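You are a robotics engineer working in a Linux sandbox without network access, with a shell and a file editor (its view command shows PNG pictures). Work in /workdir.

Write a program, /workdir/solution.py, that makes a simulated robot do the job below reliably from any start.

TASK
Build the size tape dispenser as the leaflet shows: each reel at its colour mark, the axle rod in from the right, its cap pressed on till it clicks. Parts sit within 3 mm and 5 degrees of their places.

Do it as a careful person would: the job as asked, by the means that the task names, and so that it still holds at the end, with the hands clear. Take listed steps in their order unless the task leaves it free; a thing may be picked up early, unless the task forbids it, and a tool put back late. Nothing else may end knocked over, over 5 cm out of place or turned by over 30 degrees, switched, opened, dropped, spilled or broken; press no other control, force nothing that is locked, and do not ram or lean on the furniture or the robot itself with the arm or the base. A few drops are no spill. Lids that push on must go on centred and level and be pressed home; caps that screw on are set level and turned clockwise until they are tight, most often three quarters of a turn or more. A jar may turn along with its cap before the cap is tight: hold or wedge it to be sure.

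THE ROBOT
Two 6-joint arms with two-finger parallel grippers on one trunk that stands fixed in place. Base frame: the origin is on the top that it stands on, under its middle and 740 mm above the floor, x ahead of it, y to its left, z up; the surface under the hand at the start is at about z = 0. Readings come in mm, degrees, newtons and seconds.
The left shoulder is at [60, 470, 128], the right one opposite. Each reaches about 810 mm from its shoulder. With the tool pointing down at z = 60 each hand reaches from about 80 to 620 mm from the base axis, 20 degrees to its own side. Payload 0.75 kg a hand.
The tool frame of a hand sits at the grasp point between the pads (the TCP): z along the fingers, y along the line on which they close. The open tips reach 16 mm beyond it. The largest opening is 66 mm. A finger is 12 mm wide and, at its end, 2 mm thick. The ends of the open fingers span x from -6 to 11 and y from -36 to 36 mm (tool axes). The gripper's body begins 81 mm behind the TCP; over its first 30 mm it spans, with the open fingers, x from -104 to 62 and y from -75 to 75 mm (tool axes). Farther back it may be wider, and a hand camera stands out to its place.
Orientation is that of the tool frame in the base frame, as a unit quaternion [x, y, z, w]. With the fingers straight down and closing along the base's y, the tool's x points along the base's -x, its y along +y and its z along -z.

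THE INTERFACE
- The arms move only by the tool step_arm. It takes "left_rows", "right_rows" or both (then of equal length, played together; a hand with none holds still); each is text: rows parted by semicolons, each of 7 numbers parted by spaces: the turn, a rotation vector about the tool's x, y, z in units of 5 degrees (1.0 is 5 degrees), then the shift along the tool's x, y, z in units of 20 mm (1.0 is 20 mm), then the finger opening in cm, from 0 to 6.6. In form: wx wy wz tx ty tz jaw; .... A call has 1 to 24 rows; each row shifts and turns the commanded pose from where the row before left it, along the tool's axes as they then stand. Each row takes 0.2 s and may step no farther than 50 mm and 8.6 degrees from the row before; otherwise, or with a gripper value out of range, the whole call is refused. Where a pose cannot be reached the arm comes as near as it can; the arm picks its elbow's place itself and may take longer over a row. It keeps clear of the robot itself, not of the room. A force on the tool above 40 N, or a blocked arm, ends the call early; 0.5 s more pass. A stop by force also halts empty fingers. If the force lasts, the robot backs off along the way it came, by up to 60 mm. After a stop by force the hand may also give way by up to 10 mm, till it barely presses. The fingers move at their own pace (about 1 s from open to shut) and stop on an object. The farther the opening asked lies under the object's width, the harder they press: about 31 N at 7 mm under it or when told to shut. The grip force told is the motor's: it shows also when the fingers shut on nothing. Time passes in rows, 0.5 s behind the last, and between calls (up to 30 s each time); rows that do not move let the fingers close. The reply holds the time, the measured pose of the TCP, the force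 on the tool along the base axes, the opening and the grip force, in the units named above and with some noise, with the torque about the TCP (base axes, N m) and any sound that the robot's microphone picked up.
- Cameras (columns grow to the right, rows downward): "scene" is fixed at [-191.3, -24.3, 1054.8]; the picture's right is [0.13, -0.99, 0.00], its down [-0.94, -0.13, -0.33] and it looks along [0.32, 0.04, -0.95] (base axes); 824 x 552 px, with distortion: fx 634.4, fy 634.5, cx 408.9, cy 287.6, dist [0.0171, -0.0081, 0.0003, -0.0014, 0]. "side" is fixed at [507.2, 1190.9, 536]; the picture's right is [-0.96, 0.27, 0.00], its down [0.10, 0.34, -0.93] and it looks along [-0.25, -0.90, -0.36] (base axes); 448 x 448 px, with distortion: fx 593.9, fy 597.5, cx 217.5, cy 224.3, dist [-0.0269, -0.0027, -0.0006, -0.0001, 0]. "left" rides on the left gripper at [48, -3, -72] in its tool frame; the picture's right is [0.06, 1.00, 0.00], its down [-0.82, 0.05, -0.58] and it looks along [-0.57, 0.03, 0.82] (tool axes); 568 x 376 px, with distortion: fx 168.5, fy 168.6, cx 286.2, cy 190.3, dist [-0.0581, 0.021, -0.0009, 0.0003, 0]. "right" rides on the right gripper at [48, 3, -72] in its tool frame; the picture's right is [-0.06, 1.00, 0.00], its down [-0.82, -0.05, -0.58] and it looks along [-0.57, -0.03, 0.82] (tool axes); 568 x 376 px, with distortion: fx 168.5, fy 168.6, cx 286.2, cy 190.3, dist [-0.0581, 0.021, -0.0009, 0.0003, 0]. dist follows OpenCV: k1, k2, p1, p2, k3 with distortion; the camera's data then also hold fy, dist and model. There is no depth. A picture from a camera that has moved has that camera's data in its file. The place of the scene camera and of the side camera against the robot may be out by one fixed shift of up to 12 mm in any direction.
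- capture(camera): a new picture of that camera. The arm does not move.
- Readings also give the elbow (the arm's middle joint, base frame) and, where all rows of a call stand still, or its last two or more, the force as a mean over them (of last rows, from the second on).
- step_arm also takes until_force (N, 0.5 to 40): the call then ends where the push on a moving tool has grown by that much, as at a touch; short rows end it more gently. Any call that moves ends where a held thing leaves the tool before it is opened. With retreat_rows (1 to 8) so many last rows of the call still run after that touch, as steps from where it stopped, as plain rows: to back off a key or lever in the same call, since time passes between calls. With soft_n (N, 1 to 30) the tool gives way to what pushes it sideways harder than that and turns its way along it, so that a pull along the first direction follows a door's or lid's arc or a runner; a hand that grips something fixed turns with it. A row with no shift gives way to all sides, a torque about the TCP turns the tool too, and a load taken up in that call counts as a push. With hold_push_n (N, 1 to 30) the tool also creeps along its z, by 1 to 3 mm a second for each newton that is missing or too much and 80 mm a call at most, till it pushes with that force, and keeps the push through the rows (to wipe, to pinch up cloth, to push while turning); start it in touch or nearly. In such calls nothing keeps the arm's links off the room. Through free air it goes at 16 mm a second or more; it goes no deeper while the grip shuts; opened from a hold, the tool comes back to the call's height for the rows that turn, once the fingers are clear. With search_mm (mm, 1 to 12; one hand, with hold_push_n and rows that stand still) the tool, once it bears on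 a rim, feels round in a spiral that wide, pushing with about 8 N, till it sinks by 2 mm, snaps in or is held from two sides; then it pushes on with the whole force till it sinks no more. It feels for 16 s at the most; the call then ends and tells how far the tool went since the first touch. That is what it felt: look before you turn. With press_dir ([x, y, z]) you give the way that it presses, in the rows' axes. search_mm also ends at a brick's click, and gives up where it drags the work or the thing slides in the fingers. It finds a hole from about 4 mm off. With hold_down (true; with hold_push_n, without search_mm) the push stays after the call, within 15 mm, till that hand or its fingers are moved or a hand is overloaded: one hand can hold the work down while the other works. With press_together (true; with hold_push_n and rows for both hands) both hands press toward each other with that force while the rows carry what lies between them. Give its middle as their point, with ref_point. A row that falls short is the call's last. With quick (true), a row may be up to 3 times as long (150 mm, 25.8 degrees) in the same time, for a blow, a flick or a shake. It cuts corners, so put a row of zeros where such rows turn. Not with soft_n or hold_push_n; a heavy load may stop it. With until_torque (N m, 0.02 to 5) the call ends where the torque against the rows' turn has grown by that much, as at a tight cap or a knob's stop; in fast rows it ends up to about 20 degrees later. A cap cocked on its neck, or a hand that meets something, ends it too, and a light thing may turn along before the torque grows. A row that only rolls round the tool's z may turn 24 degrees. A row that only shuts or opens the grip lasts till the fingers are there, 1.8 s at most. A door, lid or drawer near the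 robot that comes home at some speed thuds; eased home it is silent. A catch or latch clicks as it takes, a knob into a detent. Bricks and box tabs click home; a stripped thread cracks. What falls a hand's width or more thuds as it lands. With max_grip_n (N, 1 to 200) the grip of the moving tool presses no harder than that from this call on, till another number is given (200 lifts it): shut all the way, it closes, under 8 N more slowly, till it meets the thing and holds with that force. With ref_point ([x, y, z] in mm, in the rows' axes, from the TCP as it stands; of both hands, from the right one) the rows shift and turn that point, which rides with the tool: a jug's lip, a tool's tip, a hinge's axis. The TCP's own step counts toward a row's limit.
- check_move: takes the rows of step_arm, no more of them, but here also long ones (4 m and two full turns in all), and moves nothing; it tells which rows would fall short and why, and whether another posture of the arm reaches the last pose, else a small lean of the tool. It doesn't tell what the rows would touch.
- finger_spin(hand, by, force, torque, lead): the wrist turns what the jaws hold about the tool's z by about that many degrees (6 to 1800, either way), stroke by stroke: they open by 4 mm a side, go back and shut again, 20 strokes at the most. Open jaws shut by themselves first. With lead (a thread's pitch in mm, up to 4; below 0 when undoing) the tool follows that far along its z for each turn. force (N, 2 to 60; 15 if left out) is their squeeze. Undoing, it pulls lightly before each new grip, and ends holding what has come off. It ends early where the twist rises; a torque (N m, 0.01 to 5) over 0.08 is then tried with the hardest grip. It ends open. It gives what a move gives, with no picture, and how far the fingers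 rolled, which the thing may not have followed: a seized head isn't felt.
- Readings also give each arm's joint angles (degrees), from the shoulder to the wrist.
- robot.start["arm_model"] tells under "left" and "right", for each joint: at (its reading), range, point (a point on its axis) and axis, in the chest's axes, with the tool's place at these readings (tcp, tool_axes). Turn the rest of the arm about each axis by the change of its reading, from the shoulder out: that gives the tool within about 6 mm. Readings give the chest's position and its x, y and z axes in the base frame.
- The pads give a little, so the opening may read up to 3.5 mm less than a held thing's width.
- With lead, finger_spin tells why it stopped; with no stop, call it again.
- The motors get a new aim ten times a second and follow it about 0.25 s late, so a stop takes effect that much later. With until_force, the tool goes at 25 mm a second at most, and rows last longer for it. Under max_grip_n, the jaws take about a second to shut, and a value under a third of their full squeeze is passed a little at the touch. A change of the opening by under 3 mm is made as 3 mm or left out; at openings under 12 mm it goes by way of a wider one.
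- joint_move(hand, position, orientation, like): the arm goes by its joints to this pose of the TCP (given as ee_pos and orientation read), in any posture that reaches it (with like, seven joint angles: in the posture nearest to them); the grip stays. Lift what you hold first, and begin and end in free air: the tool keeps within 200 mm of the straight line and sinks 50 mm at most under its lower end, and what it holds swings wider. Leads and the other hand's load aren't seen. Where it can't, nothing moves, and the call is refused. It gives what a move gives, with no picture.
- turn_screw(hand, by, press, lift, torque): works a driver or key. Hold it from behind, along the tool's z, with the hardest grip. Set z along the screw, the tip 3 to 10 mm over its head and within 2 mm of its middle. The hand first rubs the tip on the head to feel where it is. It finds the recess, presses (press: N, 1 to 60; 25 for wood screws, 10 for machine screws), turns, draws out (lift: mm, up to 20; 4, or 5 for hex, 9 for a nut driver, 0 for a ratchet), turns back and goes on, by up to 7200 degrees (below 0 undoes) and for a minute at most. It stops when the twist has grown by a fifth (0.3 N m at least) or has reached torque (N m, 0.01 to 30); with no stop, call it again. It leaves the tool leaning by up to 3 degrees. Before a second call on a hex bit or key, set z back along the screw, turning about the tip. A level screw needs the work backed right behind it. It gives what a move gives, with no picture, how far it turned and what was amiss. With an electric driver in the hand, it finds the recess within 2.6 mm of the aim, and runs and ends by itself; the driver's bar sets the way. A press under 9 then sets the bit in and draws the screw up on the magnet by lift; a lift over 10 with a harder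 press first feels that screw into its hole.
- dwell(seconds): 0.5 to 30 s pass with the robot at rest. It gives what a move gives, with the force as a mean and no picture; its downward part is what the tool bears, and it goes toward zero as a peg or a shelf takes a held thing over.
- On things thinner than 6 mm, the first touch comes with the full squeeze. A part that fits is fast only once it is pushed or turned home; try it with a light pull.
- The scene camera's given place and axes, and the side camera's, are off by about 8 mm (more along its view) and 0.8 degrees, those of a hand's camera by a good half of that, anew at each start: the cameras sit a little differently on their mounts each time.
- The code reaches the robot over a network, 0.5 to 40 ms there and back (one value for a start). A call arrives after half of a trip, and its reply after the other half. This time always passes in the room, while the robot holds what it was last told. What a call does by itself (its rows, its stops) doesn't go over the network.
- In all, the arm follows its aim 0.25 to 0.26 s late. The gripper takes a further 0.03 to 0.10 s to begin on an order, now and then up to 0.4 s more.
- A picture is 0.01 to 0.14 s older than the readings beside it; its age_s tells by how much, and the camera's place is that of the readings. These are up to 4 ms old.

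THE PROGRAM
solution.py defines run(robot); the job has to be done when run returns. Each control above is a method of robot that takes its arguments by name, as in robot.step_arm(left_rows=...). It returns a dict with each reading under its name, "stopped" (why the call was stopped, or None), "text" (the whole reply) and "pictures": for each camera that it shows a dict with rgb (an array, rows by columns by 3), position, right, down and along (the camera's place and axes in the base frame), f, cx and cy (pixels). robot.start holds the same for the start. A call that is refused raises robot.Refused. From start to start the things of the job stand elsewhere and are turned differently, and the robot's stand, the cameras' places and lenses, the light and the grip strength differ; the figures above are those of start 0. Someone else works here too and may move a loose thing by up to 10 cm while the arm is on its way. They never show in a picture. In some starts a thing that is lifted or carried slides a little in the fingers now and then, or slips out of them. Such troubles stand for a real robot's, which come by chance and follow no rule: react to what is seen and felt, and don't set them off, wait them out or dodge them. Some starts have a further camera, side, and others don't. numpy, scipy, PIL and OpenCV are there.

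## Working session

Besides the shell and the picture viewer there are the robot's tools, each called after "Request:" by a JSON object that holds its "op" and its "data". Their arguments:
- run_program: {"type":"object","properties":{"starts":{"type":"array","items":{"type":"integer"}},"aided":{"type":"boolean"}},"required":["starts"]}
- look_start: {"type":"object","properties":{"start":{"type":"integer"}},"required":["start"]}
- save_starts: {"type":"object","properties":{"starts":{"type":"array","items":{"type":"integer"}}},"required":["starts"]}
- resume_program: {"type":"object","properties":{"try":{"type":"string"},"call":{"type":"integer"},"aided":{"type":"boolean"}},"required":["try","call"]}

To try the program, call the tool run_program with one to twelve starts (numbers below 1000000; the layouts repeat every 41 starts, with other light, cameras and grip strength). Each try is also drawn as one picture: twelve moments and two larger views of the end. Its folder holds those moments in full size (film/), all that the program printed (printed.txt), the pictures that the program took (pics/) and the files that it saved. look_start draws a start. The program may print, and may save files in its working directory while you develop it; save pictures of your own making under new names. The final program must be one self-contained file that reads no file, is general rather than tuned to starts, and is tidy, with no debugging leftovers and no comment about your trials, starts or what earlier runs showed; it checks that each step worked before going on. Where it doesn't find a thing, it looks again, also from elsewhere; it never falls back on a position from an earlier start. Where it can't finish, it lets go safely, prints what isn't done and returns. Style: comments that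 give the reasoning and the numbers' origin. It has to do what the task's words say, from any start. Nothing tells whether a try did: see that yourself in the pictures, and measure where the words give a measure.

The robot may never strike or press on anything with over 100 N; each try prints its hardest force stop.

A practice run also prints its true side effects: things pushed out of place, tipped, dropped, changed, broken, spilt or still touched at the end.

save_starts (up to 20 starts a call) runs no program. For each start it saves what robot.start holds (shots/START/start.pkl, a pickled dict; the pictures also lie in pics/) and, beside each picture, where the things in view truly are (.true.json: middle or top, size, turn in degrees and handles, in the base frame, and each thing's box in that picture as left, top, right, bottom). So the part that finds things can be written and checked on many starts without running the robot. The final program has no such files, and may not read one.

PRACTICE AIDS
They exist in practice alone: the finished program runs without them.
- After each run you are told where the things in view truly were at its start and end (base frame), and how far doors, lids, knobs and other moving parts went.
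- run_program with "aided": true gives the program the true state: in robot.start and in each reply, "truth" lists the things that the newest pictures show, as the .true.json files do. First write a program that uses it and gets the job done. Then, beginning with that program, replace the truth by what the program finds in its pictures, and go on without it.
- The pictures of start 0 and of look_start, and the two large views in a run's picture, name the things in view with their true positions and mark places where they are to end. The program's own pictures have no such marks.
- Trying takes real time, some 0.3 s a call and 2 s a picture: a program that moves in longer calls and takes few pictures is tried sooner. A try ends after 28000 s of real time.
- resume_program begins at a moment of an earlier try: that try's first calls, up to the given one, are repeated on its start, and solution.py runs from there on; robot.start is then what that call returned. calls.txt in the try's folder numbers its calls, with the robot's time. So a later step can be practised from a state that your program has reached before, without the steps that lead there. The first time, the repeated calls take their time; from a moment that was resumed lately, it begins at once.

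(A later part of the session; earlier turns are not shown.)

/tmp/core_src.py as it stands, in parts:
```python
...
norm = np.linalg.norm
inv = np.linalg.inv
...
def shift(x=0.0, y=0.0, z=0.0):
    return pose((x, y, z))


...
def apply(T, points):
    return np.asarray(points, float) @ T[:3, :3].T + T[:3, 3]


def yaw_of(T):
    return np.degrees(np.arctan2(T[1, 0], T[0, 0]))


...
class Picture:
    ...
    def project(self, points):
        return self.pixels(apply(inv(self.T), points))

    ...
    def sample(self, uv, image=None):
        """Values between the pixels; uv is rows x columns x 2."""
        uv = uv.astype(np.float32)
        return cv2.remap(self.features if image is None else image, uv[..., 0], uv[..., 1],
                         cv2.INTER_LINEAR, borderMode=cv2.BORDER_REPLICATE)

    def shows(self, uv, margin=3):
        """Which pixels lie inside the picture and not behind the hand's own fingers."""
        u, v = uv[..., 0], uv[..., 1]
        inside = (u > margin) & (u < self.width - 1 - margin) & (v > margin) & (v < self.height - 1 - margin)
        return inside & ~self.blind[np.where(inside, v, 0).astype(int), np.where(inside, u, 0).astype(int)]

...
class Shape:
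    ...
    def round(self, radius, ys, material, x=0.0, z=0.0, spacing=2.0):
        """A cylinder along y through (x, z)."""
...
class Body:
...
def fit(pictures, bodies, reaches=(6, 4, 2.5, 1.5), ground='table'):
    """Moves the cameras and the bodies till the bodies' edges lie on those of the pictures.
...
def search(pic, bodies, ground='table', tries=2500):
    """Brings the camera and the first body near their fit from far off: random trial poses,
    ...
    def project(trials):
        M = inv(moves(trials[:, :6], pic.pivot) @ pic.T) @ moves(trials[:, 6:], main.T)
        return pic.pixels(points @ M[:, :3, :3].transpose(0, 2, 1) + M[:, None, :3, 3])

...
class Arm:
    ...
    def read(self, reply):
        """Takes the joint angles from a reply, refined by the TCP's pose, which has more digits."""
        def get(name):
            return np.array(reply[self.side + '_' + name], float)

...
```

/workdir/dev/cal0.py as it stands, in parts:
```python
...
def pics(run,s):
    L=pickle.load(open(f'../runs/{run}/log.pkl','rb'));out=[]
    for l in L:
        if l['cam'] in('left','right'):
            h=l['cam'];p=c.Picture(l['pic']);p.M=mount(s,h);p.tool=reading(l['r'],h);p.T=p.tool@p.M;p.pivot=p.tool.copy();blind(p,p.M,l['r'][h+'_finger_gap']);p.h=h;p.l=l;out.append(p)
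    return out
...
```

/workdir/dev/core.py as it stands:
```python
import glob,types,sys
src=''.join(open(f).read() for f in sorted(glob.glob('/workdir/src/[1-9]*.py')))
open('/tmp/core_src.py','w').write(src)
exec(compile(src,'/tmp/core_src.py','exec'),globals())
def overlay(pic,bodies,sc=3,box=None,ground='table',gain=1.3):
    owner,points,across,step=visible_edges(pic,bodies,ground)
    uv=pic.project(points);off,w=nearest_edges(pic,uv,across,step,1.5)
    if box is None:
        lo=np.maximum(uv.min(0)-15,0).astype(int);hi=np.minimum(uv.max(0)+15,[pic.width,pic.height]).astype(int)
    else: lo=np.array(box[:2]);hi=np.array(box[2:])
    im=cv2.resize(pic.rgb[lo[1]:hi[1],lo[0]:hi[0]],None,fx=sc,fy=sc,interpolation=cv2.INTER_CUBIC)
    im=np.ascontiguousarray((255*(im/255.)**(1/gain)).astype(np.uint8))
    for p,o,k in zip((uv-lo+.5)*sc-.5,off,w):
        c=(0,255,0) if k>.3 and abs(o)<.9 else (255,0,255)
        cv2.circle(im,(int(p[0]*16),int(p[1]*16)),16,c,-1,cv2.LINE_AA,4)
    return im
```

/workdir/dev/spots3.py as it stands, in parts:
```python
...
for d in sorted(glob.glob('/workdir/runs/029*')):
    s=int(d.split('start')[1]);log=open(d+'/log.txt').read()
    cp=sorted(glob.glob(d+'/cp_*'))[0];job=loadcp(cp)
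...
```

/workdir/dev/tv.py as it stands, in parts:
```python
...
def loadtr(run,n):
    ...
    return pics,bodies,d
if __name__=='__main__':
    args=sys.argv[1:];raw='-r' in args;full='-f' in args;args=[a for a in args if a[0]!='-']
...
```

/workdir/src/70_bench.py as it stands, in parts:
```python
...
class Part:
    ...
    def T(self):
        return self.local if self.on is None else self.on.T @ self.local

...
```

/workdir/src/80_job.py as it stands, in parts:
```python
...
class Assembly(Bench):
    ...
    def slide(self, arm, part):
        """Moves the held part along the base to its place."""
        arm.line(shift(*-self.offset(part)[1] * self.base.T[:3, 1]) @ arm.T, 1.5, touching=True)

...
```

```bash
cd /workdir/dev; python - <<'E'
from tv import *
np.set_printoptions(precision=1,suppress=True,linewidth=200)
for run,ns in (('035_start72',(51,52,53,54)),('035_start70',(54,55,56))):
    for n in ns:
        p,b,d=loadtr(run,n)
        print(run,n,[(e['name'][-7:],e['centre'],e.get('yaw'),e.get('tilt')) for e in d['truth'] if ('divid' in e['name'] and e['centre'][2]>55) or 'base' in e['name']],[(x.name,x.T[:3,3].round(1),round(yaw_of(x.T),1)) for x in b if x.used and (x.name=='BASE' or x.T[2,3]>60)])
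E
python - <<'E'
import sys; sys.argv=['tv','035_start72','53','54','035_start70','55','56','-f']
exec(open('tv.py').read())
E
```

```text
035_start72 51 [('er base', [278.0, 44.0, 14.0], -108.0, 0)] []
035_start72 52 [('er base', [278.0, 44.0, 14.0], -108.0, 0), ('divider', [259.0, -36.0, 61.0], -108.0, 1)] [('BASE', array([280.9,  42.4,  -0.1]), np.float64(-18.4)), ('DIVIDER', array([261.2, -37.7,  75.8]), np.float64(-18.4))]
035_start72 53 [('er base', [278.0, 44.0, 14.0], -108.0, 0), ('divider', [256.0, -39.0, 65.0], -108.0, 0)] [('BASE', array([280.6,  42.8,   0. ]), np.float64(-18.4)), ('DIVIDER', array([258. , -39.5,  80.1]), np.float64(-18.4))]
035_start72 54 [('er base', [278.0, 44.0, 14.0], -108.0, 0), ('divider', [255.0, -40.0, 66.0], -108.0, 1)] [('BASE', array([280.7,  43.2,  -0.6]), np.float64(-18.2)), ('DIVIDER', array([257.9, -39.6,  80.5]), np.float64(-18.4))]
035_start70 54 [('er base', [334.0, 14.0, 14.0], -94.0, 0), ('divider', [335.0, -27.0, 64.0], -94.0, 0)] [('BASE', array([336.2,  14.1,   0.1]), np.float64(-3.4)), ('DIVIDER', array([338.3, -26.7,  71.8]), np.float64(-3.5))]
035_start70 55 [('er base', [334.0, 14.0, 14.0], -94.0, 0), ('divider', [336.0, -28.0, 71.0], -94.0, 1)] [('BASE', array([336.1,  14.1,   0. ]), np.float64(-3.5)), ('DIVIDER', array([338.8, -27.7,  78.4]), np.float64(-3.6))]
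035_start70 56 [('er base', [334.0, 14.0, 14.0], -94.0, 0), ('divider', [335.0, -28.0, 72.0], -94.0, 1)] [('BASE', array([336.5,  14.2,  -0.6]), np.float64(-3.4)), ('DIVIDER', array([338.2, -27.4,  82.6]), np.float64(-3.5))]
```

View /workdir/v/a.png

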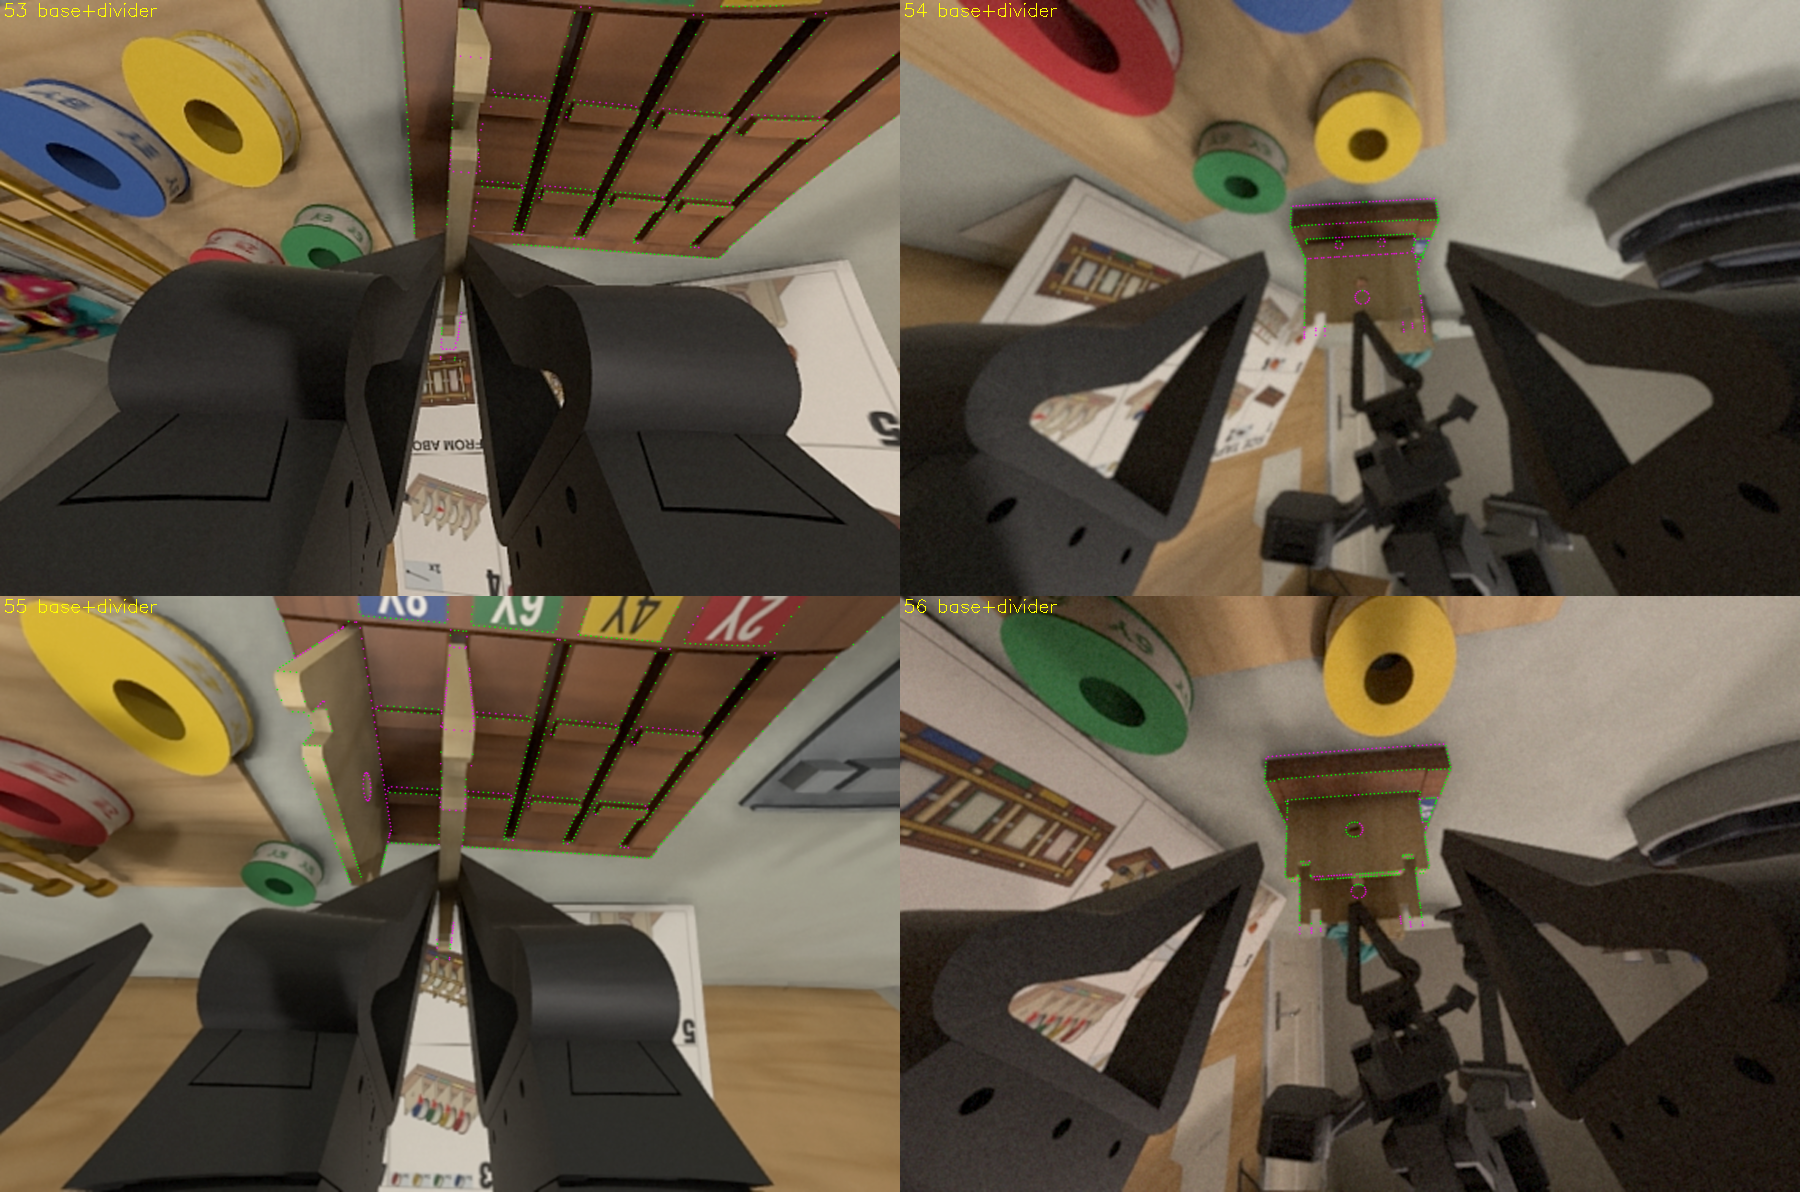

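```bash
cd /workdir/dev; cat > slide.py <<'E'
"""aside views: error of the fit against the truth, for several ways of fitting"""
from tv import *
import re,os,copy
from multiprocessing import Pool
np.set_printoptions(precision=1,suppress=True,linewidth=200)
def jobs():
    for d in sorted(glob.glob('/workdir/runs/03[45]_*')):
        L=open(d+'/log.txt').read().split('\n')
        for i,l in enumerate(L):
            if 'base+divider' in l and i+1<len(L):
                nxt=[x for x in L[i+1:i+8] if x.split(' ')[0]==l.split(' ')[0]]
                if L[i-1].split(' ')[0]!=l.split(' ')[0] and not any('check' in x for x in nxt): yield d.split('/')[-1],int(re.search(r'#(\d+)',l).group(1))
def one(a):
    run,n=a;pics,B,d=loadtr(run,n);pic=pics[0]
    held=[b for b in B if b.name=='DIVIDER' and b.sigma[2]==4]
    if not held: return
    h=held[0];base=B[0]
    tr=[e for e in d['truth'] if 'plywood' in e['name']]
    e=min(tr,key=lambda e:norm(np.subtract(e['centre'][:2],h.T[:2,3])))
    zt=e['centre'][2]+2.5+base.T[2,3]
    T0=h.T.copy();res=[]
    for b in B:
        if b is not h: b.used=False;b.sigma=np.zeros(6)
    old=(h.T[2,3]-zt,h.match)
    for dz in np.arange(-12,12.1,3):
        h.T=shift(z=zt+dz-T0[2,3])@T0;h.sigma=np.array((3,0.9,2,0.4,3,0.4))
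        fit([pic],B,(4,3,2,1.5));res.append((h.T[2,3]-zt,h.match,h.seen))
    return run,n,old,np.array(res)
if __name__=='__main__':
    R=[r for r in Pool(8).map(one,list(jobs())) if r]
    pickle.dump(R,open('/tmp/slide.pkl','wb'))
    new=np.array([r[3][r[3][:,1].argmax()] for r in R]);old=np.array([r[2] for r in R])
    print(len(R),'old',np.percentile(old[:,0],[0,2,10,50,90,98,100]),'new',np.percentile(new[:,0],[0,2,10,50,90,98,100]),'match',np.percentile(new[:,1],[0,2,10,50])*100)
    for r,o,w in zip(R,old,new):
        wrong=r[3][abs(r[3][:,0]-w[0])>2.5]
        if abs(o[0])>2.5 or abs(w[0])>2.5 or len(wrong) and wrong[:,1].max()>w[1]-0.12: print(r[0],r[1],o*[1,100],w*[1,100,1],'|',*(r[3][:,:2]*[1,100]).round().astype(int).tolist())
E
nproc; time OMP_NUM_THREADS=1 python slide.py
```

```text
2
143 old [-7.  -4.3 -1.8  0.4  8.6 12.4 16.2] new [-9.6 -6.1 -3.8 -0.4  0.8  2.4  3. ] match [35.  53.4 61.4 77.8]
034_start51 55 [-0.8 78.8] [-2.9 81.4 59. ] | [-11, 63] [-10, 62] [-6, 70] [-3, 81] [0, 78] [3, 74] [6, 76] [9, 56] [12, 46]
034_start51 59 [ 2.2 79.4] [ 2.4 77.8 63. ] | [-12, 48] [-9, 70] [-6, 68] [-3, 75] [0, 76] [2, 78] [6, 58] [9, 53] [12, 47]
034_start51 64 [-1.6 79.7] [-0.5 81.8 66. ] | [-12, 53] [-10, 55] [-6, 65] [-3, 77] [-1, 82] [3, 75] [6, 62] [9, 51] [12, 46]
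034_start51 69 [-0.3 75.9] [-0.1 77.2 57. ] | [-12, 58] [-9, 69] [-6, 77] [-3, 71] [0, 77] [3, 70] [6, 65] [9, 56] [12, 52]
034_start59 48 [ 0.6 72.3] [ -0.1  75.9 116. ] | [-10, 67] [-10, 56] [-1, 74] [0, 76] [0, 73] [1, 72] [1, 68] [9, 51] [12, 43]
034_start59 52 [-0.  79.7] [-0.3 80.  60. ] | [-12, 55] [-9, 68] [-6, 75] [-3, 75] [0, 80] [3, 76] [6, 61] [9, 55] [12, 48]
034_start59 56 [ 1.9 89.5] [ 2.4 88.3 60. ] | [-12, 56] [-9, 71] [-6, 74] [-3, 76] [0, 83] [2, 88] [6, 64] [9, 49] [12, 42]
034_start59 60 [ 0.8 92.1] [ 1.7 90.8 65. ] | [-12, 60] [-9, 62] [-6, 70] [-3, 88] [0, 87] [2, 91] [5, 73] [9, 55] [12, 54]
034_start59 70 [ 0.5 88.3] [ 0.1 88.7 62. ] | [-12, 67] [-9, 68] [-6, 65] [-3, 84] [0, 89] [2, 82] [6, 69] [9, 57] [12, 55]
034_start60 55 [-3.3 88.1] [-3.4 87.9 58. ] | [-12, 60] [-9, 61] [-6, 76] [-3, 88] [0, 80] [2, 72] [5, 66] [9, 48] [12, 43]
034_start60 59 [ 0.4 83.1] [-3.4 82.4 51. ] | [-12, 59] [-9, 63] [-5, 76] [-3, 82] [0, 80] [3, 71] [5, 68] [9, 52] [12, 42]
034_start60 64 [-0.3 71.2] [-0.4 73.1 52. ] | [-12, 55] [-9, 65] [-6, 60] [-3, 67] [0, 73] [3, 63] [6, 55] [9, 54] [12, 46]
034_start60 69 [-0.2 66.7] [-3.2 72.  50. ] | [-12, 61] [-9, 70] [-6, 67] [-3, 72] [0, 65] [3, 68] [6, 61] [9, 49] [12, 50]
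034_start61 55 [-0.2 70.8] [-2.6 73.4 64. ] | [-12, 52] [-9, 56] [-6, 66] [-3, 73] [0, 70] [2, 64] [5, 65] [9, 47] [12, 45]
034_start61 59 [-0.1 67.3] [-0.3 70.4 54. ] | [-12, 58] [-9, 61] [-6, 59] [-3, 63] [0, 70] [3, 63] [6, 49] [9, 47] [12, 43]
034_start61 63 [ 2.1 64.5] [-6.1 66.7 45. ] | [-12, 54] [-9, 65] [-6, 67] [-3, 66] [0, 64] [3, 63] [6, 48] [9, 41] [12, 36]
034_start61 67 [ 1.8 72.1] [-2.9 70.9 55. ] | [-12, 56] [-9, 63] [-6, 67] [-3, 71] [0, 67] [3, 68] [6, 53] [9, 44] [12, 38]
034_start62 65 [ 0.4 66.1] [  0.3  66.1 121. ] | [-9, 53] [-8, 59] [-7, 64] [0, 66] [0, 66] [1, 65] [1, 65] [9, 34] [12, 33]
034_start62 67 [-7. 30.] [  0.2  60.5 114. ] | [-11, 46] [-9, 41] [-8, 32] [-1, 58] [0, 57] [0, 61] [1, 55] [9, 28] [11, 28]
034_start62 77 [-1.4 74.6] [-0.4 78.  59. ] | [-12, 56] [-9, 55] [-6, 62] [-3, 69] [0, 78] [3, 64] [6, 58] [10, 45] [11, 54]
034_start62 82 [-1.3 59.7] [-2.7 61.4 57. ] | [-12, 42] [-10, 54] [-6, 48] [-3, 61] [0, 57] [3, 50] [6, 43] [9, 36] [12, 36]
034_start62 87 [-0.7 61.8] [-0.2 55.6 54. ] | [-12, 39] [-9, 47] [-6, 55] [-3, 55] [0, 56] [3, 48] [6, 41] [10, 39] [11, 33]
034_start62 91 [-0.4 74.5] [-2.8 76.  50. ] | [-12, 54] [-9, 69] [-6, 70] [-3, 76] [0, 75] [3, 66] [6, 55] [9, 55] [12, 56]
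034_start63 59 [-4.6 88.1] [-3.9 90.  60. ] | [-12, 57] [-9, 63] [-5, 84] [-4, 90] [-1, 83] [3, 81] [6, 68] [9, 61] [12, 54]
034_start63 63 [-0.  83.3] [-0.2 83.6 61. ] | [-12, 61] [-9, 76] [-6, 80] [-3, 76] [0, 84] [3, 76] [6, 62] [9, 56] [12, 56]
034_start63 67 [-0.2 81.7] [-0.3 81.7 60. ] | [-12, 53] [-9, 71] [-6, 74] [-3, 78] [0, 82] [3, 74] [6, 62] [9, 55] [12, 51]
034_start63 71 [ 2.2 86.7] [ 2.5 82.3 62. ] | [-12, 58] [-9, 67] [-6, 74] [-3, 76] [0, 78] [2, 82] [6, 62] [9, 57] [12, 44]
034_start64 57 [ 0.8 92.2] [ 0.5 94.2 52. ] | [-12, 52] [-9, 61] [-6, 86] [-3, 92] [0, 94] [2, 88] [6, 65] [9, 49] [12, 41]
034_start64 61 [-0.9 85.7] [-0.9 83.1 65. ] | [-12, 64] [-9, 64] [-6, 73] [-3, 83] [-1, 83] [3, 77] [6, 63] [9, 59] [12, 55]
034_start64 66 [ 0.2 89.7] [ 1.1 89.9 69. ] | [-12, 62] [-9, 59] [-6, 74] [-3, 86] [0, 90] [1, 90] [5, 69] [9, 53] [12, 47]
034_start64 70 [16.2 44.3] [-0.1 94.4 36. ] | [-12, 38] [-9, 50] [-6, 69] [-3, 94] [0, 94] [3, 92] [6, 88] [9, 65] [12, 49]
034_start65 50 [ 1.1 64.2] [ -8.8  70.4 115. ] | [-9, 70] [-9, 66] [-6, 60] [-1, 64] [0, 66] [1, 66] [5, 53] [9, 42] [12, 42]
034_start65 55 [-3.4 67.2] [-3.4 70.8 65. ] | [-12, 62] [-9, 67] [-6, 67] [-3, 71] [0, 69] [3, 67] [6, 65] [9, 60] [12, 55]
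034_start65 59 [-1.2 73.6] [-3.  75.5 53. ] | [-12, 59] [-9, 65] [-6, 74] [-3, 75] [-1, 72] [3, 72] [6, 63] [9, 49] [12, 54]
034_start65 63 [ 1.6 86.9] [ 2.5 86.9 61. ] | [-12, 61] [-9, 62] [-6, 87] [-3, 85] [0, 85] [3, 87] [6, 65] [9, 57] [12, 51]
034_start65 67 [ 0.9 86.4] [ 0.4 84.8 66. ] | [-12, 55] [-9, 66] [-6, 69] [-3, 82] [0, 85] [3, 80] [6, 66] [9, 54] [12, 47]
034_start66 55 [ 0.2 56.7] [ 0.1 57.8 90. ] | [-12, 49] [-10, 40] [-6, 25] [-3, 32] [0, 58] [3, 36] [6, 29] [9, 25] [12, 21]
034_start66 59 [-1.1 67.3] [-6.  77.3 44. ] | [-12, 58] [-9, 74] [-6, 77] [-3, 72] [0, 68] [3, 59] [7, 53] [8, 51] [12, 43]
034_start66 63 [ 0.5 50.8] [-3.2 63.  54. ] | [-12, 58] [-9, 57] [-6, 56] [-3, 63] [0, 54] [3, 60] [6, 56] [9, 46] [12, 51]
034_start66 69 [-3.8 77. ] [-3.5 76.3 59. ] | [-12, 58] [-9, 58] [-6, 72] [-4, 76] [0, 62] [3, 58] [6, 56] [9, 47] [12, 41]
034_start66 74 [ 0.  67.9] [-5.9 65.1 43. ] | [-12, 47] [-9, 64] [-6, 65] [-3, 57] [0, 61] [3, 64] [6, 43] [9, 35] [12, 32]
034_start67 54 [-1.6 33.6] [ -1.2  35.  117. ] | [-12, 27] [-9, 22] [-6, 18] [-2, 35] [-1, 35] [3, 33] [5, 31] [9, 24] [12, 19]
034_start67 60 [ 4.5 63.3] [-3.  89.2 37. ] | [-12, 36] [-9, 58] [-6, 83] [-3, 89] [0, 86] [3, 73] [6, 66] [9, 55] [11, 46]
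034_start67 63 [ 1.2 72.1] [ 0.4 80.6 67. ] | [-12, 53] [-9, 60] [-6, 66] [-3, 76] [0, 81] [2, 75] [6, 60] [9, 51] [12, 42]
034_start67 67 [ 3.1 73.7] [-5.9 89.7 39. ] | [-12, 55] [-9, 70] [-6, 90] [-3, 87] [0, 82] [3, 70] [6, 61] [9, 49] [12, 47]
034_start67 71 [ 1.3 67.2] [-6.1 79.5 39. ] | [-12, 50] [-9, 59] [-6, 79] [-3, 79] [0, 77] [3, 66] [6, 53] [9, 44] [12, 41]
034_start67 74 [-1.8 55. ] [-3.3 71.7 60. ] | [-12, 52] [-9, 56] [-6, 55] [-3, 72] [-1, 68] [3, 65] [6, 56] [9, 49] [12, 40]
034_start67 76 [-3.4 59.3] [-0.3 76.1 67. ] | [-12, 58] [-9, 59] [-6, 73] [-3, 76] [0, 76] [3, 68] [6, 56] [9, 48] [12, 44]
034_start67 78 [-3.4 83.9] [-3.3 82.1 56. ] | [-12, 54] [-9, 58] [-6, 73] [-3, 82] [0, 82] [3, 78] [6, 71] [9, 55] [12, 50]
034_start67 82 [ 1.1 84.5] [ 0.1 87.  54. ] | [-12, 59] [-9, 68] [-6, 69] [-3, 74] [0, 87] [3, 79] [6, 58] [9, 55] [12, 46]
034_start68 53 [ 0.9 66.4] [  0.   68.5 111. ] | [-13, 58] [-9, 64] [-6, 46] [0, 68] [1, 66] [1, 64] [2, 64] [9, 46] [12, 45]
034_start68 57 [ 2.6 63.2] [ 3.  64.4 59. ] | [-12, 55] [-9, 58] [-6, 63] [-3, 56] [0, 63] [3, 64] [6, 47] [9, 41] [12, 38]
034_start68 61 [ 2.1 75. ] [-6. 80. 35.] | [-12, 56] [-9, 65] [-6, 80] [-3, 73] [0, 71] [3, 71] [6, 56] [9, 50] [12, 43]
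034_start68 65 [-0.2 88.5] [-0.3 88.7 62. ] | [-12, 53] [-9, 59] [-6, 68] [-3, 80] [0, 89] [2, 75] [6, 60] [9, 50] [12, 43]
034_start68 70 [-0.2 73. ] [ 0.1 76.6 64. ] | [-12, 54] [-9, 67] [-6, 67] [-3, 66] [0, 77] [3, 65] [6, 46] [9, 41] [12, 32]
034_start69 51 [ 0.4 62.8] [ -0.1  64.6 113. ] | [-12, 45] [-8, 55] [-4, 63] [-1, 63] [0, 65] [1, 61] [6, 50] [10, 48] [11, 42]
034_start69 55 [ 0.6 38.2] [  1.9  46.2 104. ] | [-11, 34] [-9, 35] [-6, 29] [-3, 35] [0, 38] [2, 46] [6, 31] [9, 30] [12, 27]
034_start69 61 [-0.5 75.4] [-0.  72.6 62. ] | [-12, 54] [-9, 64] [-6, 57] [-3, 70] [0, 73] [3, 64] [6, 54] [9, 42] [12, 46]
034_start69 66 [-2.4 76.5] [-3.  74.6 59. ] | [-11, 66] [-10, 64] [-6, 69] [-3, 75] [0, 71] [3, 57] [6, 53] [10, 51] [11, 49]
034_start69 70 [ 7.8 48.6] [-5.9 83.8 37. ] | [-12, 41] [-9, 58] [-6, 84] [-3, 80] [0, 80] [3, 67] [6, 61] [9, 46] [11, 50]
034_start69 76 [-0.2 72.1] [-3.  81.5 54. ] | [-12, 58] [-9, 68] [-6, 68] [-3, 81] [0, 72] [3, 56] [6, 52] [9, 50] [11, 52]
034_start69 80 [ 1.5 62.5] [-3.  71.4 49. ] | [-12, 54] [-9, 62] [-6, 61] [-3, 71] [0, 64] [3, 55] [6, 49] [10, 50] [11, 50]
035_start70 53 [ 1.7 78. ] [ 0.2 77.6 58. ] | [-12, 45] [-9, 57] [-6, 65] [-3, 77] [0, 78] [3, 76] [7, 66] [8, 65] [12, 47]
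035_start70 56 [ 8.8 55.7] [-3.  75.9 54. ] | [-12, 46] [-9, 60] [-6, 76] [-3, 76] [0, 74] [3, 75] [6, 55] [9, 56] [12, 43]
035_start70 62 [-1.4 75. ] [-2.9 78.  59. ] | [-11, 60] [-9, 55] [-6, 73] [-3, 78] [0, 74] [3, 69] [6, 59] [9, 56] [12, 50]
035_start70 65 [-0.8 72.4] [-3.2 77.6 58. ] | [-12, 50] [-9, 57] [-6, 72] [-3, 78] [0, 70] [3, 72] [6, 64] [9, 55] [12, 50]
035_start70 70 [ 2.3 75. ] [-3.  82.4 51. ] | [-12, 58] [-9, 63] [-6, 73] [-3, 82] [0, 77] [3, 72] [6, 65] [9, 52] [12, 48]
035_start70 74 [ 0.9 87.7] [ 0.6 86.2 65. ] | [-12, 59] [-9, 68] [-6, 73] [-3, 82] [1, 86] [2, 85] [6, 72] [9, 60] [12, 49]
035_start71 52 [ 0.4 71.8] [  0.9  72.6 117. ] | [-10, 62] [-10, 59] [-5, 54] [-1, 69] [0, 71] [1, 73] [3, 52] [9, 57] [12, 44]
035_start71 57 [ 0.6 65.6] [-3.  76.7 60. ] | [-12, 62] [-9, 62] [-6, 60] [-3, 77] [0, 65] [3, 60] [6, 56] [9, 43] [12, 40]
035_start71 61 [ 7.6 52.5] [-3.  91.4 35. ] | [-12, 50] [-9, 62] [-6, 84] [-3, 91] [0, 79] [3, 71] [6, 48] [9, 46] [12, 34]
035_start71 64 [-0.1 44.1] [-3.2 63.5 52. ] | [-12, 50] [-9, 61] [-6, 61] [-3, 63] [0, 49] [3, 54] [6, 34] [9, 46] [12, 40]
035_start71 74 [ 3.1 66.1] [-3.  83.3 48. ] | [-12, 60] [-9, 68] [-6, 83] [-3, 83] [0, 78] [3, 75] [6, 55] [9, 49] [12, 43]
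035_start72 54 [12.6 28.8] [-2.6 63.3 79. ] | [-12, 41] [-9, 49] [-7, 58] [-3, 63] [0, 45] [3, 39] [6, 35] [9, 33] [12, 30]
035_start72 60 [11.7 33. ] [-2.2 70.  90. ] | [-12, 45] [-9, 49] [-6, 47] [-2, 70] [0, 56] [3, 42] [6, 39] [9, 31] [12, 30]
035_start72 64 [11.  41.1] [-3.  66.2 80. ] | [-12, 50] [-9, 50] [-6, 56] [-3, 66] [0, 62] [3, 44] [6, 41] [10, 41] [11, 39]
035_start72 70 [13.5 37.6] [-9.6 54.8 93. ] | [-12, 43] [-10, 55] [-6, 54] [-3, 51] [0, 54] [2, 52] [6, 43] [9, 38] [12, 37]
035_start72 74 [11.1 37.9] [ -0.8  77.8 126. ] | [-11, 35] [-9, 45] [-6, 62] [-1, 78] [1, 55] [2, 50] [6, 41] [9, 39] [12, 40]
035_start72 77 [10.5 38.1] [-0.2 63.7 80. ] | [-12, 42] [-9, 53] [-6, 53] [-3, 57] [0, 64] [3, 39] [6, 42] [10, 39] [12, 32]
035_start72 84 [10.6 40. ] [ -1.3  70.  100. ] | [-12, 46] [-9, 49] [-6, 52] [-1, 70] [0, 67] [3, 50] [6, 42] [10, 40] [12, 36]
035_start72 88 [12.3 34.5] [ 0.1 63.2 87. ] | [-12, 49] [-10, 53] [-6, 52] [-3, 54] [0, 63] [3, 44] [6, 45] [9, 37] [12, 34]
035_start72 92 [12.4 33.6] [-3.  56.5 85. ] | [-12, 44] [-9, 56] [-4, 50] [-3, 56] [0, 45] [3, 41] [6, 41] [9, 36] [12, 34]
035_start72 96 [11.2 33.6] [ -1.9  56.  109. ] | [-12, 35] [-9, 46] [-6, 46] [-2, 56] [0, 52] [3, 40] [6, 38] [9, 39] [11, 33]
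035_start72 100 [12.  24.2] [ -1.7  64.9 111. ] | [-12, 46] [-8, 48] [-5, 52] [-2, 65] [0, 61] [3, 52] [6, 41] [9, 34] [12, 33]
035_start72 104 [11.7 29.3] [  0.5  62.3 114. ] | [-12, 48] [-9, 48] [-6, 50] [-1, 61] [1, 62] [2, 53] [6, 44] [9, 34] [12, 35]
035_start72 109 [11.1 23.5] [  0.1  63.4 112. ] | [-12, 45] [-8, 46] [-6, 52] [-1, 60] [0, 63] [2, 52] [6, 38] [9, 34] [12, 33]
035_start72 112 [ 3.4 50.9] [  0.9  61.5 109. ] | [-11, 48] [-9, 51] [-5, 61] [-1, 59] [1, 61] [3, 55] [6, 44] [9, 37] [12, 33]
035_start72 115 [ 1. 64.] [  0.5  64.7 116. ] | [-11, 57] [-10, 48] [-6, 58] [-1, 61] [0, 65] [1, 59] [4, 44] [9, 29] [12, 39]
035_start72 119 [ 0.6 55.7] [-3.  58.9 56. ] | [-12, 54] [-9, 49] [-6, 47] [-3, 59] [0, 57] [3, 55] [6, 38] [9, 37] [12, 39]
035_start72 123 [ 1.9 55.9] [-3.1 61.8 55. ] | [-12, 46] [-9, 50] [-6, 51] [-3, 62] [0, 56] [3, 48] [6, 46] [9, 39] [12, 39]
035_start72 128 [-0.4 56.1] [-0.2 59.6 57. ] | [-12, 44] [-9, 51] [-6, 53] [-3, 50] [0, 60] [3, 53] [6, 51] [9, 41] [12, 44]
035_start72 132 [ 0.3 72.9] [-3.  76.9 52. ] | [-12, 63] [-9, 65] [-6, 66] [-3, 77] [0, 74] [3, 72] [6, 63] [9, 62] [12, 64]
035_start73 53 [ 0.5 62.4] [  0.8  63.  127. ] | [-13, 18] [-6, 49] [-6, 51] [0, 53] [0, 62] [1, 63] [1, 60] [9, 16] [12, 13]
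035_start73 60 [ 0.1 78.9] [-3.  81.6 49. ] | [-12, 56] [-9, 72] [-6, 74] [-3, 82] [0, 80] [3, 74] [7, 67] [8, 63] [12, 45]
035_start73 63 [-1.6 93.9] [-2.  92.1 63. ] | [-12, 57] [-9, 63] [-6, 81] [-2, 92] [-1, 90] [2, 77] [6, 72] [9, 58] [12, 49]
035_start73 66 [ 0.2 60.3] [-0.2 79.2 53. ] | [-12, 43] [-9, 51] [-6, 67] [-3, 73] [0, 79] [3, 71] [6, 51] [9, 47] [11, 43]
035_start73 73 [ 0.2 88.7] [-6.  88.9 36. ] | [-12, 48] [-9, 69] [-6, 89] [-3, 89] [0, 89] [3, 74] [6, 55] [9, 53] [12, 43]
035_start73 78 [-1. 85.] [-0.3 81.2 64. ] | [-12, 62] [-9, 62] [-6, 66] [-3, 80] [0, 81] [3, 79] [6, 68] [9, 55] [12, 50]
035_start73 86 [-0.1 84.4] [ 0.1 86.4 66. ] | [-12, 62] [-9, 73] [-6, 72] [-3, 81] [0, 86] [2, 81] [6, 65] [9, 55] [12, 47]
035_start74 54 [-1.  63.9] [ -0.1  70.2 121. ] | [-7, 63] [-7, 63] [-7, 63] [-1, 64] [-1, 65] [-1, 67] [0, 70] [9, 29] [12, 27]
035_start74 60 [-4.5 79.7] [ 0.4 77.9 68. ] | [-12, 57] [-9, 67] [-6, 73] [-4, 76] [0, 78] [3, 78] [6, 68] [9, 56] [12, 52]
035_start74 64 [-0.3 80. ] [-3.  84.2 57. ] | [-12, 64] [-9, 73] [-6, 76] [-3, 84] [0, 80] [3, 78] [6, 63] [9, 53] [12, 50]
035_start74 68 [ 1.5 76.3] [ 2.4 75.8 62. ] | [-12, 56] [-9, 68] [-6, 75] [-3, 75] [0, 71] [2, 76] [6, 58] [9, 51] [12, 44]
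035_start74 72 [ 1.2 88.5] [ 0.7 90.5 63. ] | [-12, 61] [-9, 72] [-6, 81] [-3, 80] [1, 90] [2, 84] [6, 64] [9, 53] [12, 47]
035_start75 50 [ 0.4 72.8] [  0.8  74.1 116. ] | [-12, 53] [-10, 63] [-4, 51] [0, 71] [0, 73] [1, 74] [2, 57] [9, 53] [12, 42]
035_start75 54 [ 0.3 92.2] [-6.  91.4 35. ] | [-12, 57] [-9, 65] [-6, 91] [-3, 84] [0, 90] [3, 75] [6, 63] [9, 51] [12, 40]
035_start75 58 [ 2.1 75.5] [-0.2 79.6 54. ] | [-12, 56] [-9, 71] [-6, 75] [-3, 80] [0, 80] [3, 68] [6, 58] [9, 54] [12, 46]
035_start75 62 [ 0.4 76.7] [-6.  81.1 37. ] | [-12, 59] [-9, 70] [-6, 81] [-3, 81] [0, 80] [3, 77] [6, 60] [9, 52] [12, 45]
035_start75 66 [ 1.6 79. ] [-0.3 77.2 57. ] | [-12, 56] [-9, 71] [-6, 71] [-3, 76] [0, 77] [3, 72] [6, 59] [9, 46] [12, 39]
035_start75 69 [-1.  50.7] [-0.4 75.  68. ] | [-12, 44] [-9, 48] [-6, 58] [-2, 74] [0, 75] [3, 68] [6, 56] [9, 48] [12, 49]
035_start75 72 [-4.3 45.9] [-0.2 56.1 66. ] | [-12, 42] [-9, 50] [-6, 53] [-4, 46] [0, 56] [3, 50] [6, 43] [9, 33] [12, 33]
035_start76 56 [-4.2 80. ] [-3.5 79.4 63. ] | [-12, 57] [-9, 63] [-6, 68] [-4, 79] [0, 71] [3, 78] [5, 76] [9, 63] [12, 57]
035_start76 60 [-0.6 79.3] [-6.1 84.2 38. ] | [-12, 55] [-9, 69] [-6, 84] [-3, 80] [0, 77] [3, 75] [6, 62] [9, 57] [12, 47]
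035_start76 64 [ 2.  91.5] [ 2.4 90.  60. ] | [-12, 52] [-9, 68] [-6, 78] [-3, 82] [0, 80] [2, 90] [6, 68] [9, 51] [12, 48]
035_start76 68 [ 4.5 69.1] [-2.9 92.3 39. ] | [-12, 57] [-9, 70] [-6, 89] [-3, 92] [0, 81] [3, 70] [6, 61] [9, 46] [12, 39]
035_start77 54 [ 0.9 38.2] [ 0.3 43.6 94. ] | [-12, 22] [-9, 27] [-6, 27] [-3, 33] [0, 44] [3, 33] [6, 28] [9, 24] [12, 23]
035_start77 60 [-0.6 84.6] [-0.4 89.1 64. ] | [-12, 59] [-9, 64] [-6, 70] [-3, 88] [0, 89] [3, 77] [6, 63] [9, 58] [12, 47]
035_start77 64 [ 1.3 83.3] [-0.2 82.1 56. ] | [-12, 53] [-9, 72] [-6, 72] [-3, 81] [0, 82] [3, 81] [6, 60] [9, 53] [12, 46]
035_start77 68 [ 1. 81.] [ 0. 80. 60.] | [-12, 61] [-9, 66] [-6, 64] [-3, 74] [0, 80] [3, 74] [6, 65] [9, 57] [12, 49]
035_start77 70 [-1.5 75.5] [-2.8 75.5 49. ] | [-12, 64] [-9, 68] [-6, 70] [-3, 76] [0, 73] [3, 67] [6, 54] [9, 47] [12, 45]
035_start77 78 [-1.1 71.2] [-6.1 81.8 44. ] | [-12, 68] [-9, 79] [-6, 82] [-3, 77] [0, 73] [3, 75] [6, 72] [9, 57] [12, 51]
real	1m56.367s
user	3m48.189s
sys	0m0.954s
```

```bash
cd /workdir/dev; cat > slide2.py <<'E'
from slide import *
def load(a):
    run,n=a;pics,B,d=loadtr(run,n);pic=pics[0]
    held=[b for b in B if b.name=='DIVIDER' and b.sigma[2]==4]
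    if not held: return
    h=held[0];base=B[0]
    e=min([e for e in d['truth'] if 'plywood' in e['name']],key=lambda e:norm(np.subtract(e['centre'][:2],h.T[:2,3])))
    T=shift(z=e['centre'][2]+2.5+base.T[2,3]-h.T[2,3])@h.T
    x,z=np.meshgrid(np.arange(-50,50.1,1),np.arange(-15,65.1,0.5))
    y=3*np.sign(apply(inv(T),pic.T[:3,3])[1])
    uv=pic.project(apply(T,np.stack([x,0*x+y,z],-1)))
    return run,n,pic.sample(uv,pic.rgb.astype(np.float32)),pic.shows(uv),h.T[2,3]-T[2,3]
if __name__=='__main__':
    R=[r for r in Pool(2).map(load,list(jobs())) if r]
    pickle.dump(R,open('/tmp/slide2.pkl','wb'))
    ims=[np.clip(255*(r[2][::-1]/255)**0.7,0,255).astype(np.uint8) for r in R[::3][:48]]
    im=np.concatenate([np.concatenate(ims[i:i+12],1) for i in range(0,48,12)])
    cv2.imwrite('/workdir/v/a.png',im[...,::-1])
E
OMP_NUM_THREADS=1 python slide2.py
```

```text
(no output)
```

View /workdir/v/a.png

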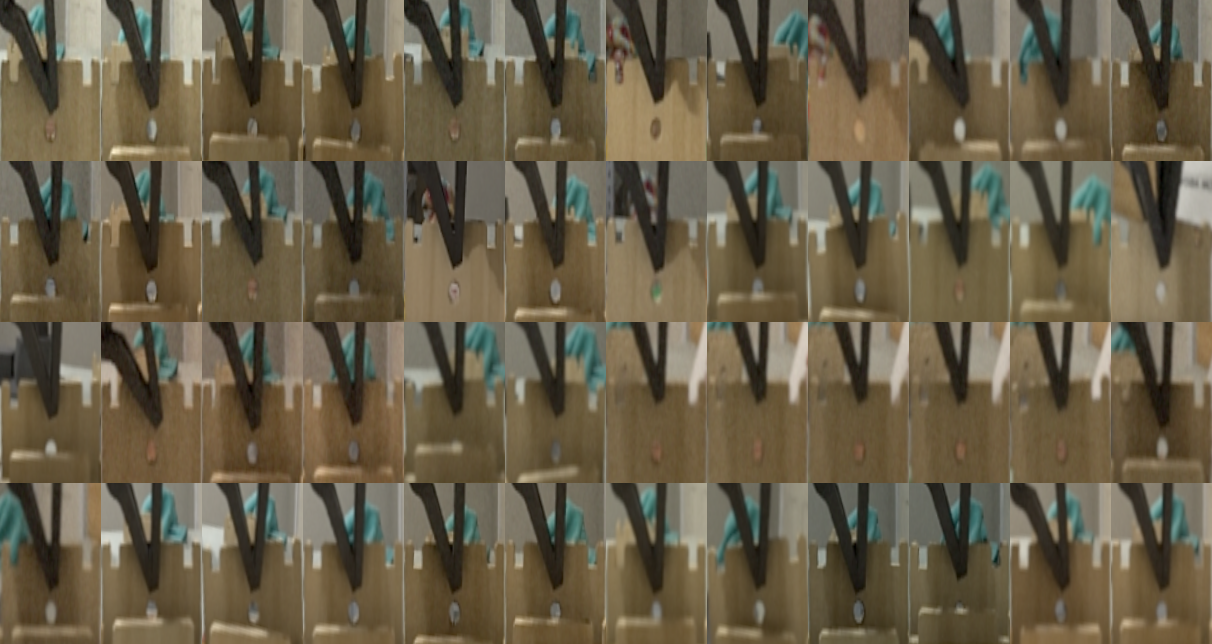

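```bash
cd /workdir; ls; ls src dev; wc -l src/*; cat /tmp/sub.py; cat dev/build.sh
```

```text
__pycache__
dev
pics
runs
shots
solution.py
src
start0
v
dev:
arm1.py
build.sh
cal0.py
camposes.pkl
common.py
core.py
debug.py
drop.py
exp1.py
exp10.py
exp2.py
exp3.py
exp4.py
exp5.py
exp6.py
exp7.py
exp8.py
exp9.py
fin.py
final.py
fing.pkl
fing1.py
fing2.py
fing3.py
fing4.py
hist.py
layouts.py
lib0.py
mont.py
moves.py
off.py
old_shapes.py
old_vision.py
resume.sh
run1.py
run2.py
run3.py
segs0.pkl
slide.py
slide2.py
spots.py
spots2.py
spots3.py
stats.py
t.py
t2.py
t3.py
tune.py
tv.py

src:
10_geometry.py
20_vision.py
30_shapes.py
40_hand.py
50_arm.py
60_setup.py
70_bench.py
80_job.py
90_run.py
   131 src/10_geometry.py
   458 src/20_vision.py
   147 src/30_shapes.py
   100 src/40_hand.py
   217 src/50_arm.py
    71 src/60_setup.py
   458 src/70_bench.py
   558 src/80_job.py
   152 src/90_run.py
  2292 total
def sub(f,a,b,n=1):
    s=open(f).read(); assert s.count(a)>=1,(f,a); assert n!=1 or s.count(a)==1,(f,a,s.count(a)); open(f,'w').write(s.replace(a,b))
def cut(f,a,b,new):
    s=open(f).read(); assert s.count(a)==1,(a,s.count(a)); i=s.index(a); j=s.index(b,i) if b else len(s); open(f,'w').write(s[:i]+new+s[j:])
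G,V,S,H,A,U,B,J,R=['/workdir/src/'+x for x in('10_geometry.py','20_vision.py','30_shapes.py','40_hand.py','50_arm.py','60_setup.py','70_bench.py','80_job.py','90_run.py')]
#!/bin/bash
# build.sh extra.py : sources + debugging + extra
cd /workdir; cat src/[1-9]*.py dev/debug.py ${1:+dev/$1} > solution.py; python -m py_compile solution.py && echo built
```

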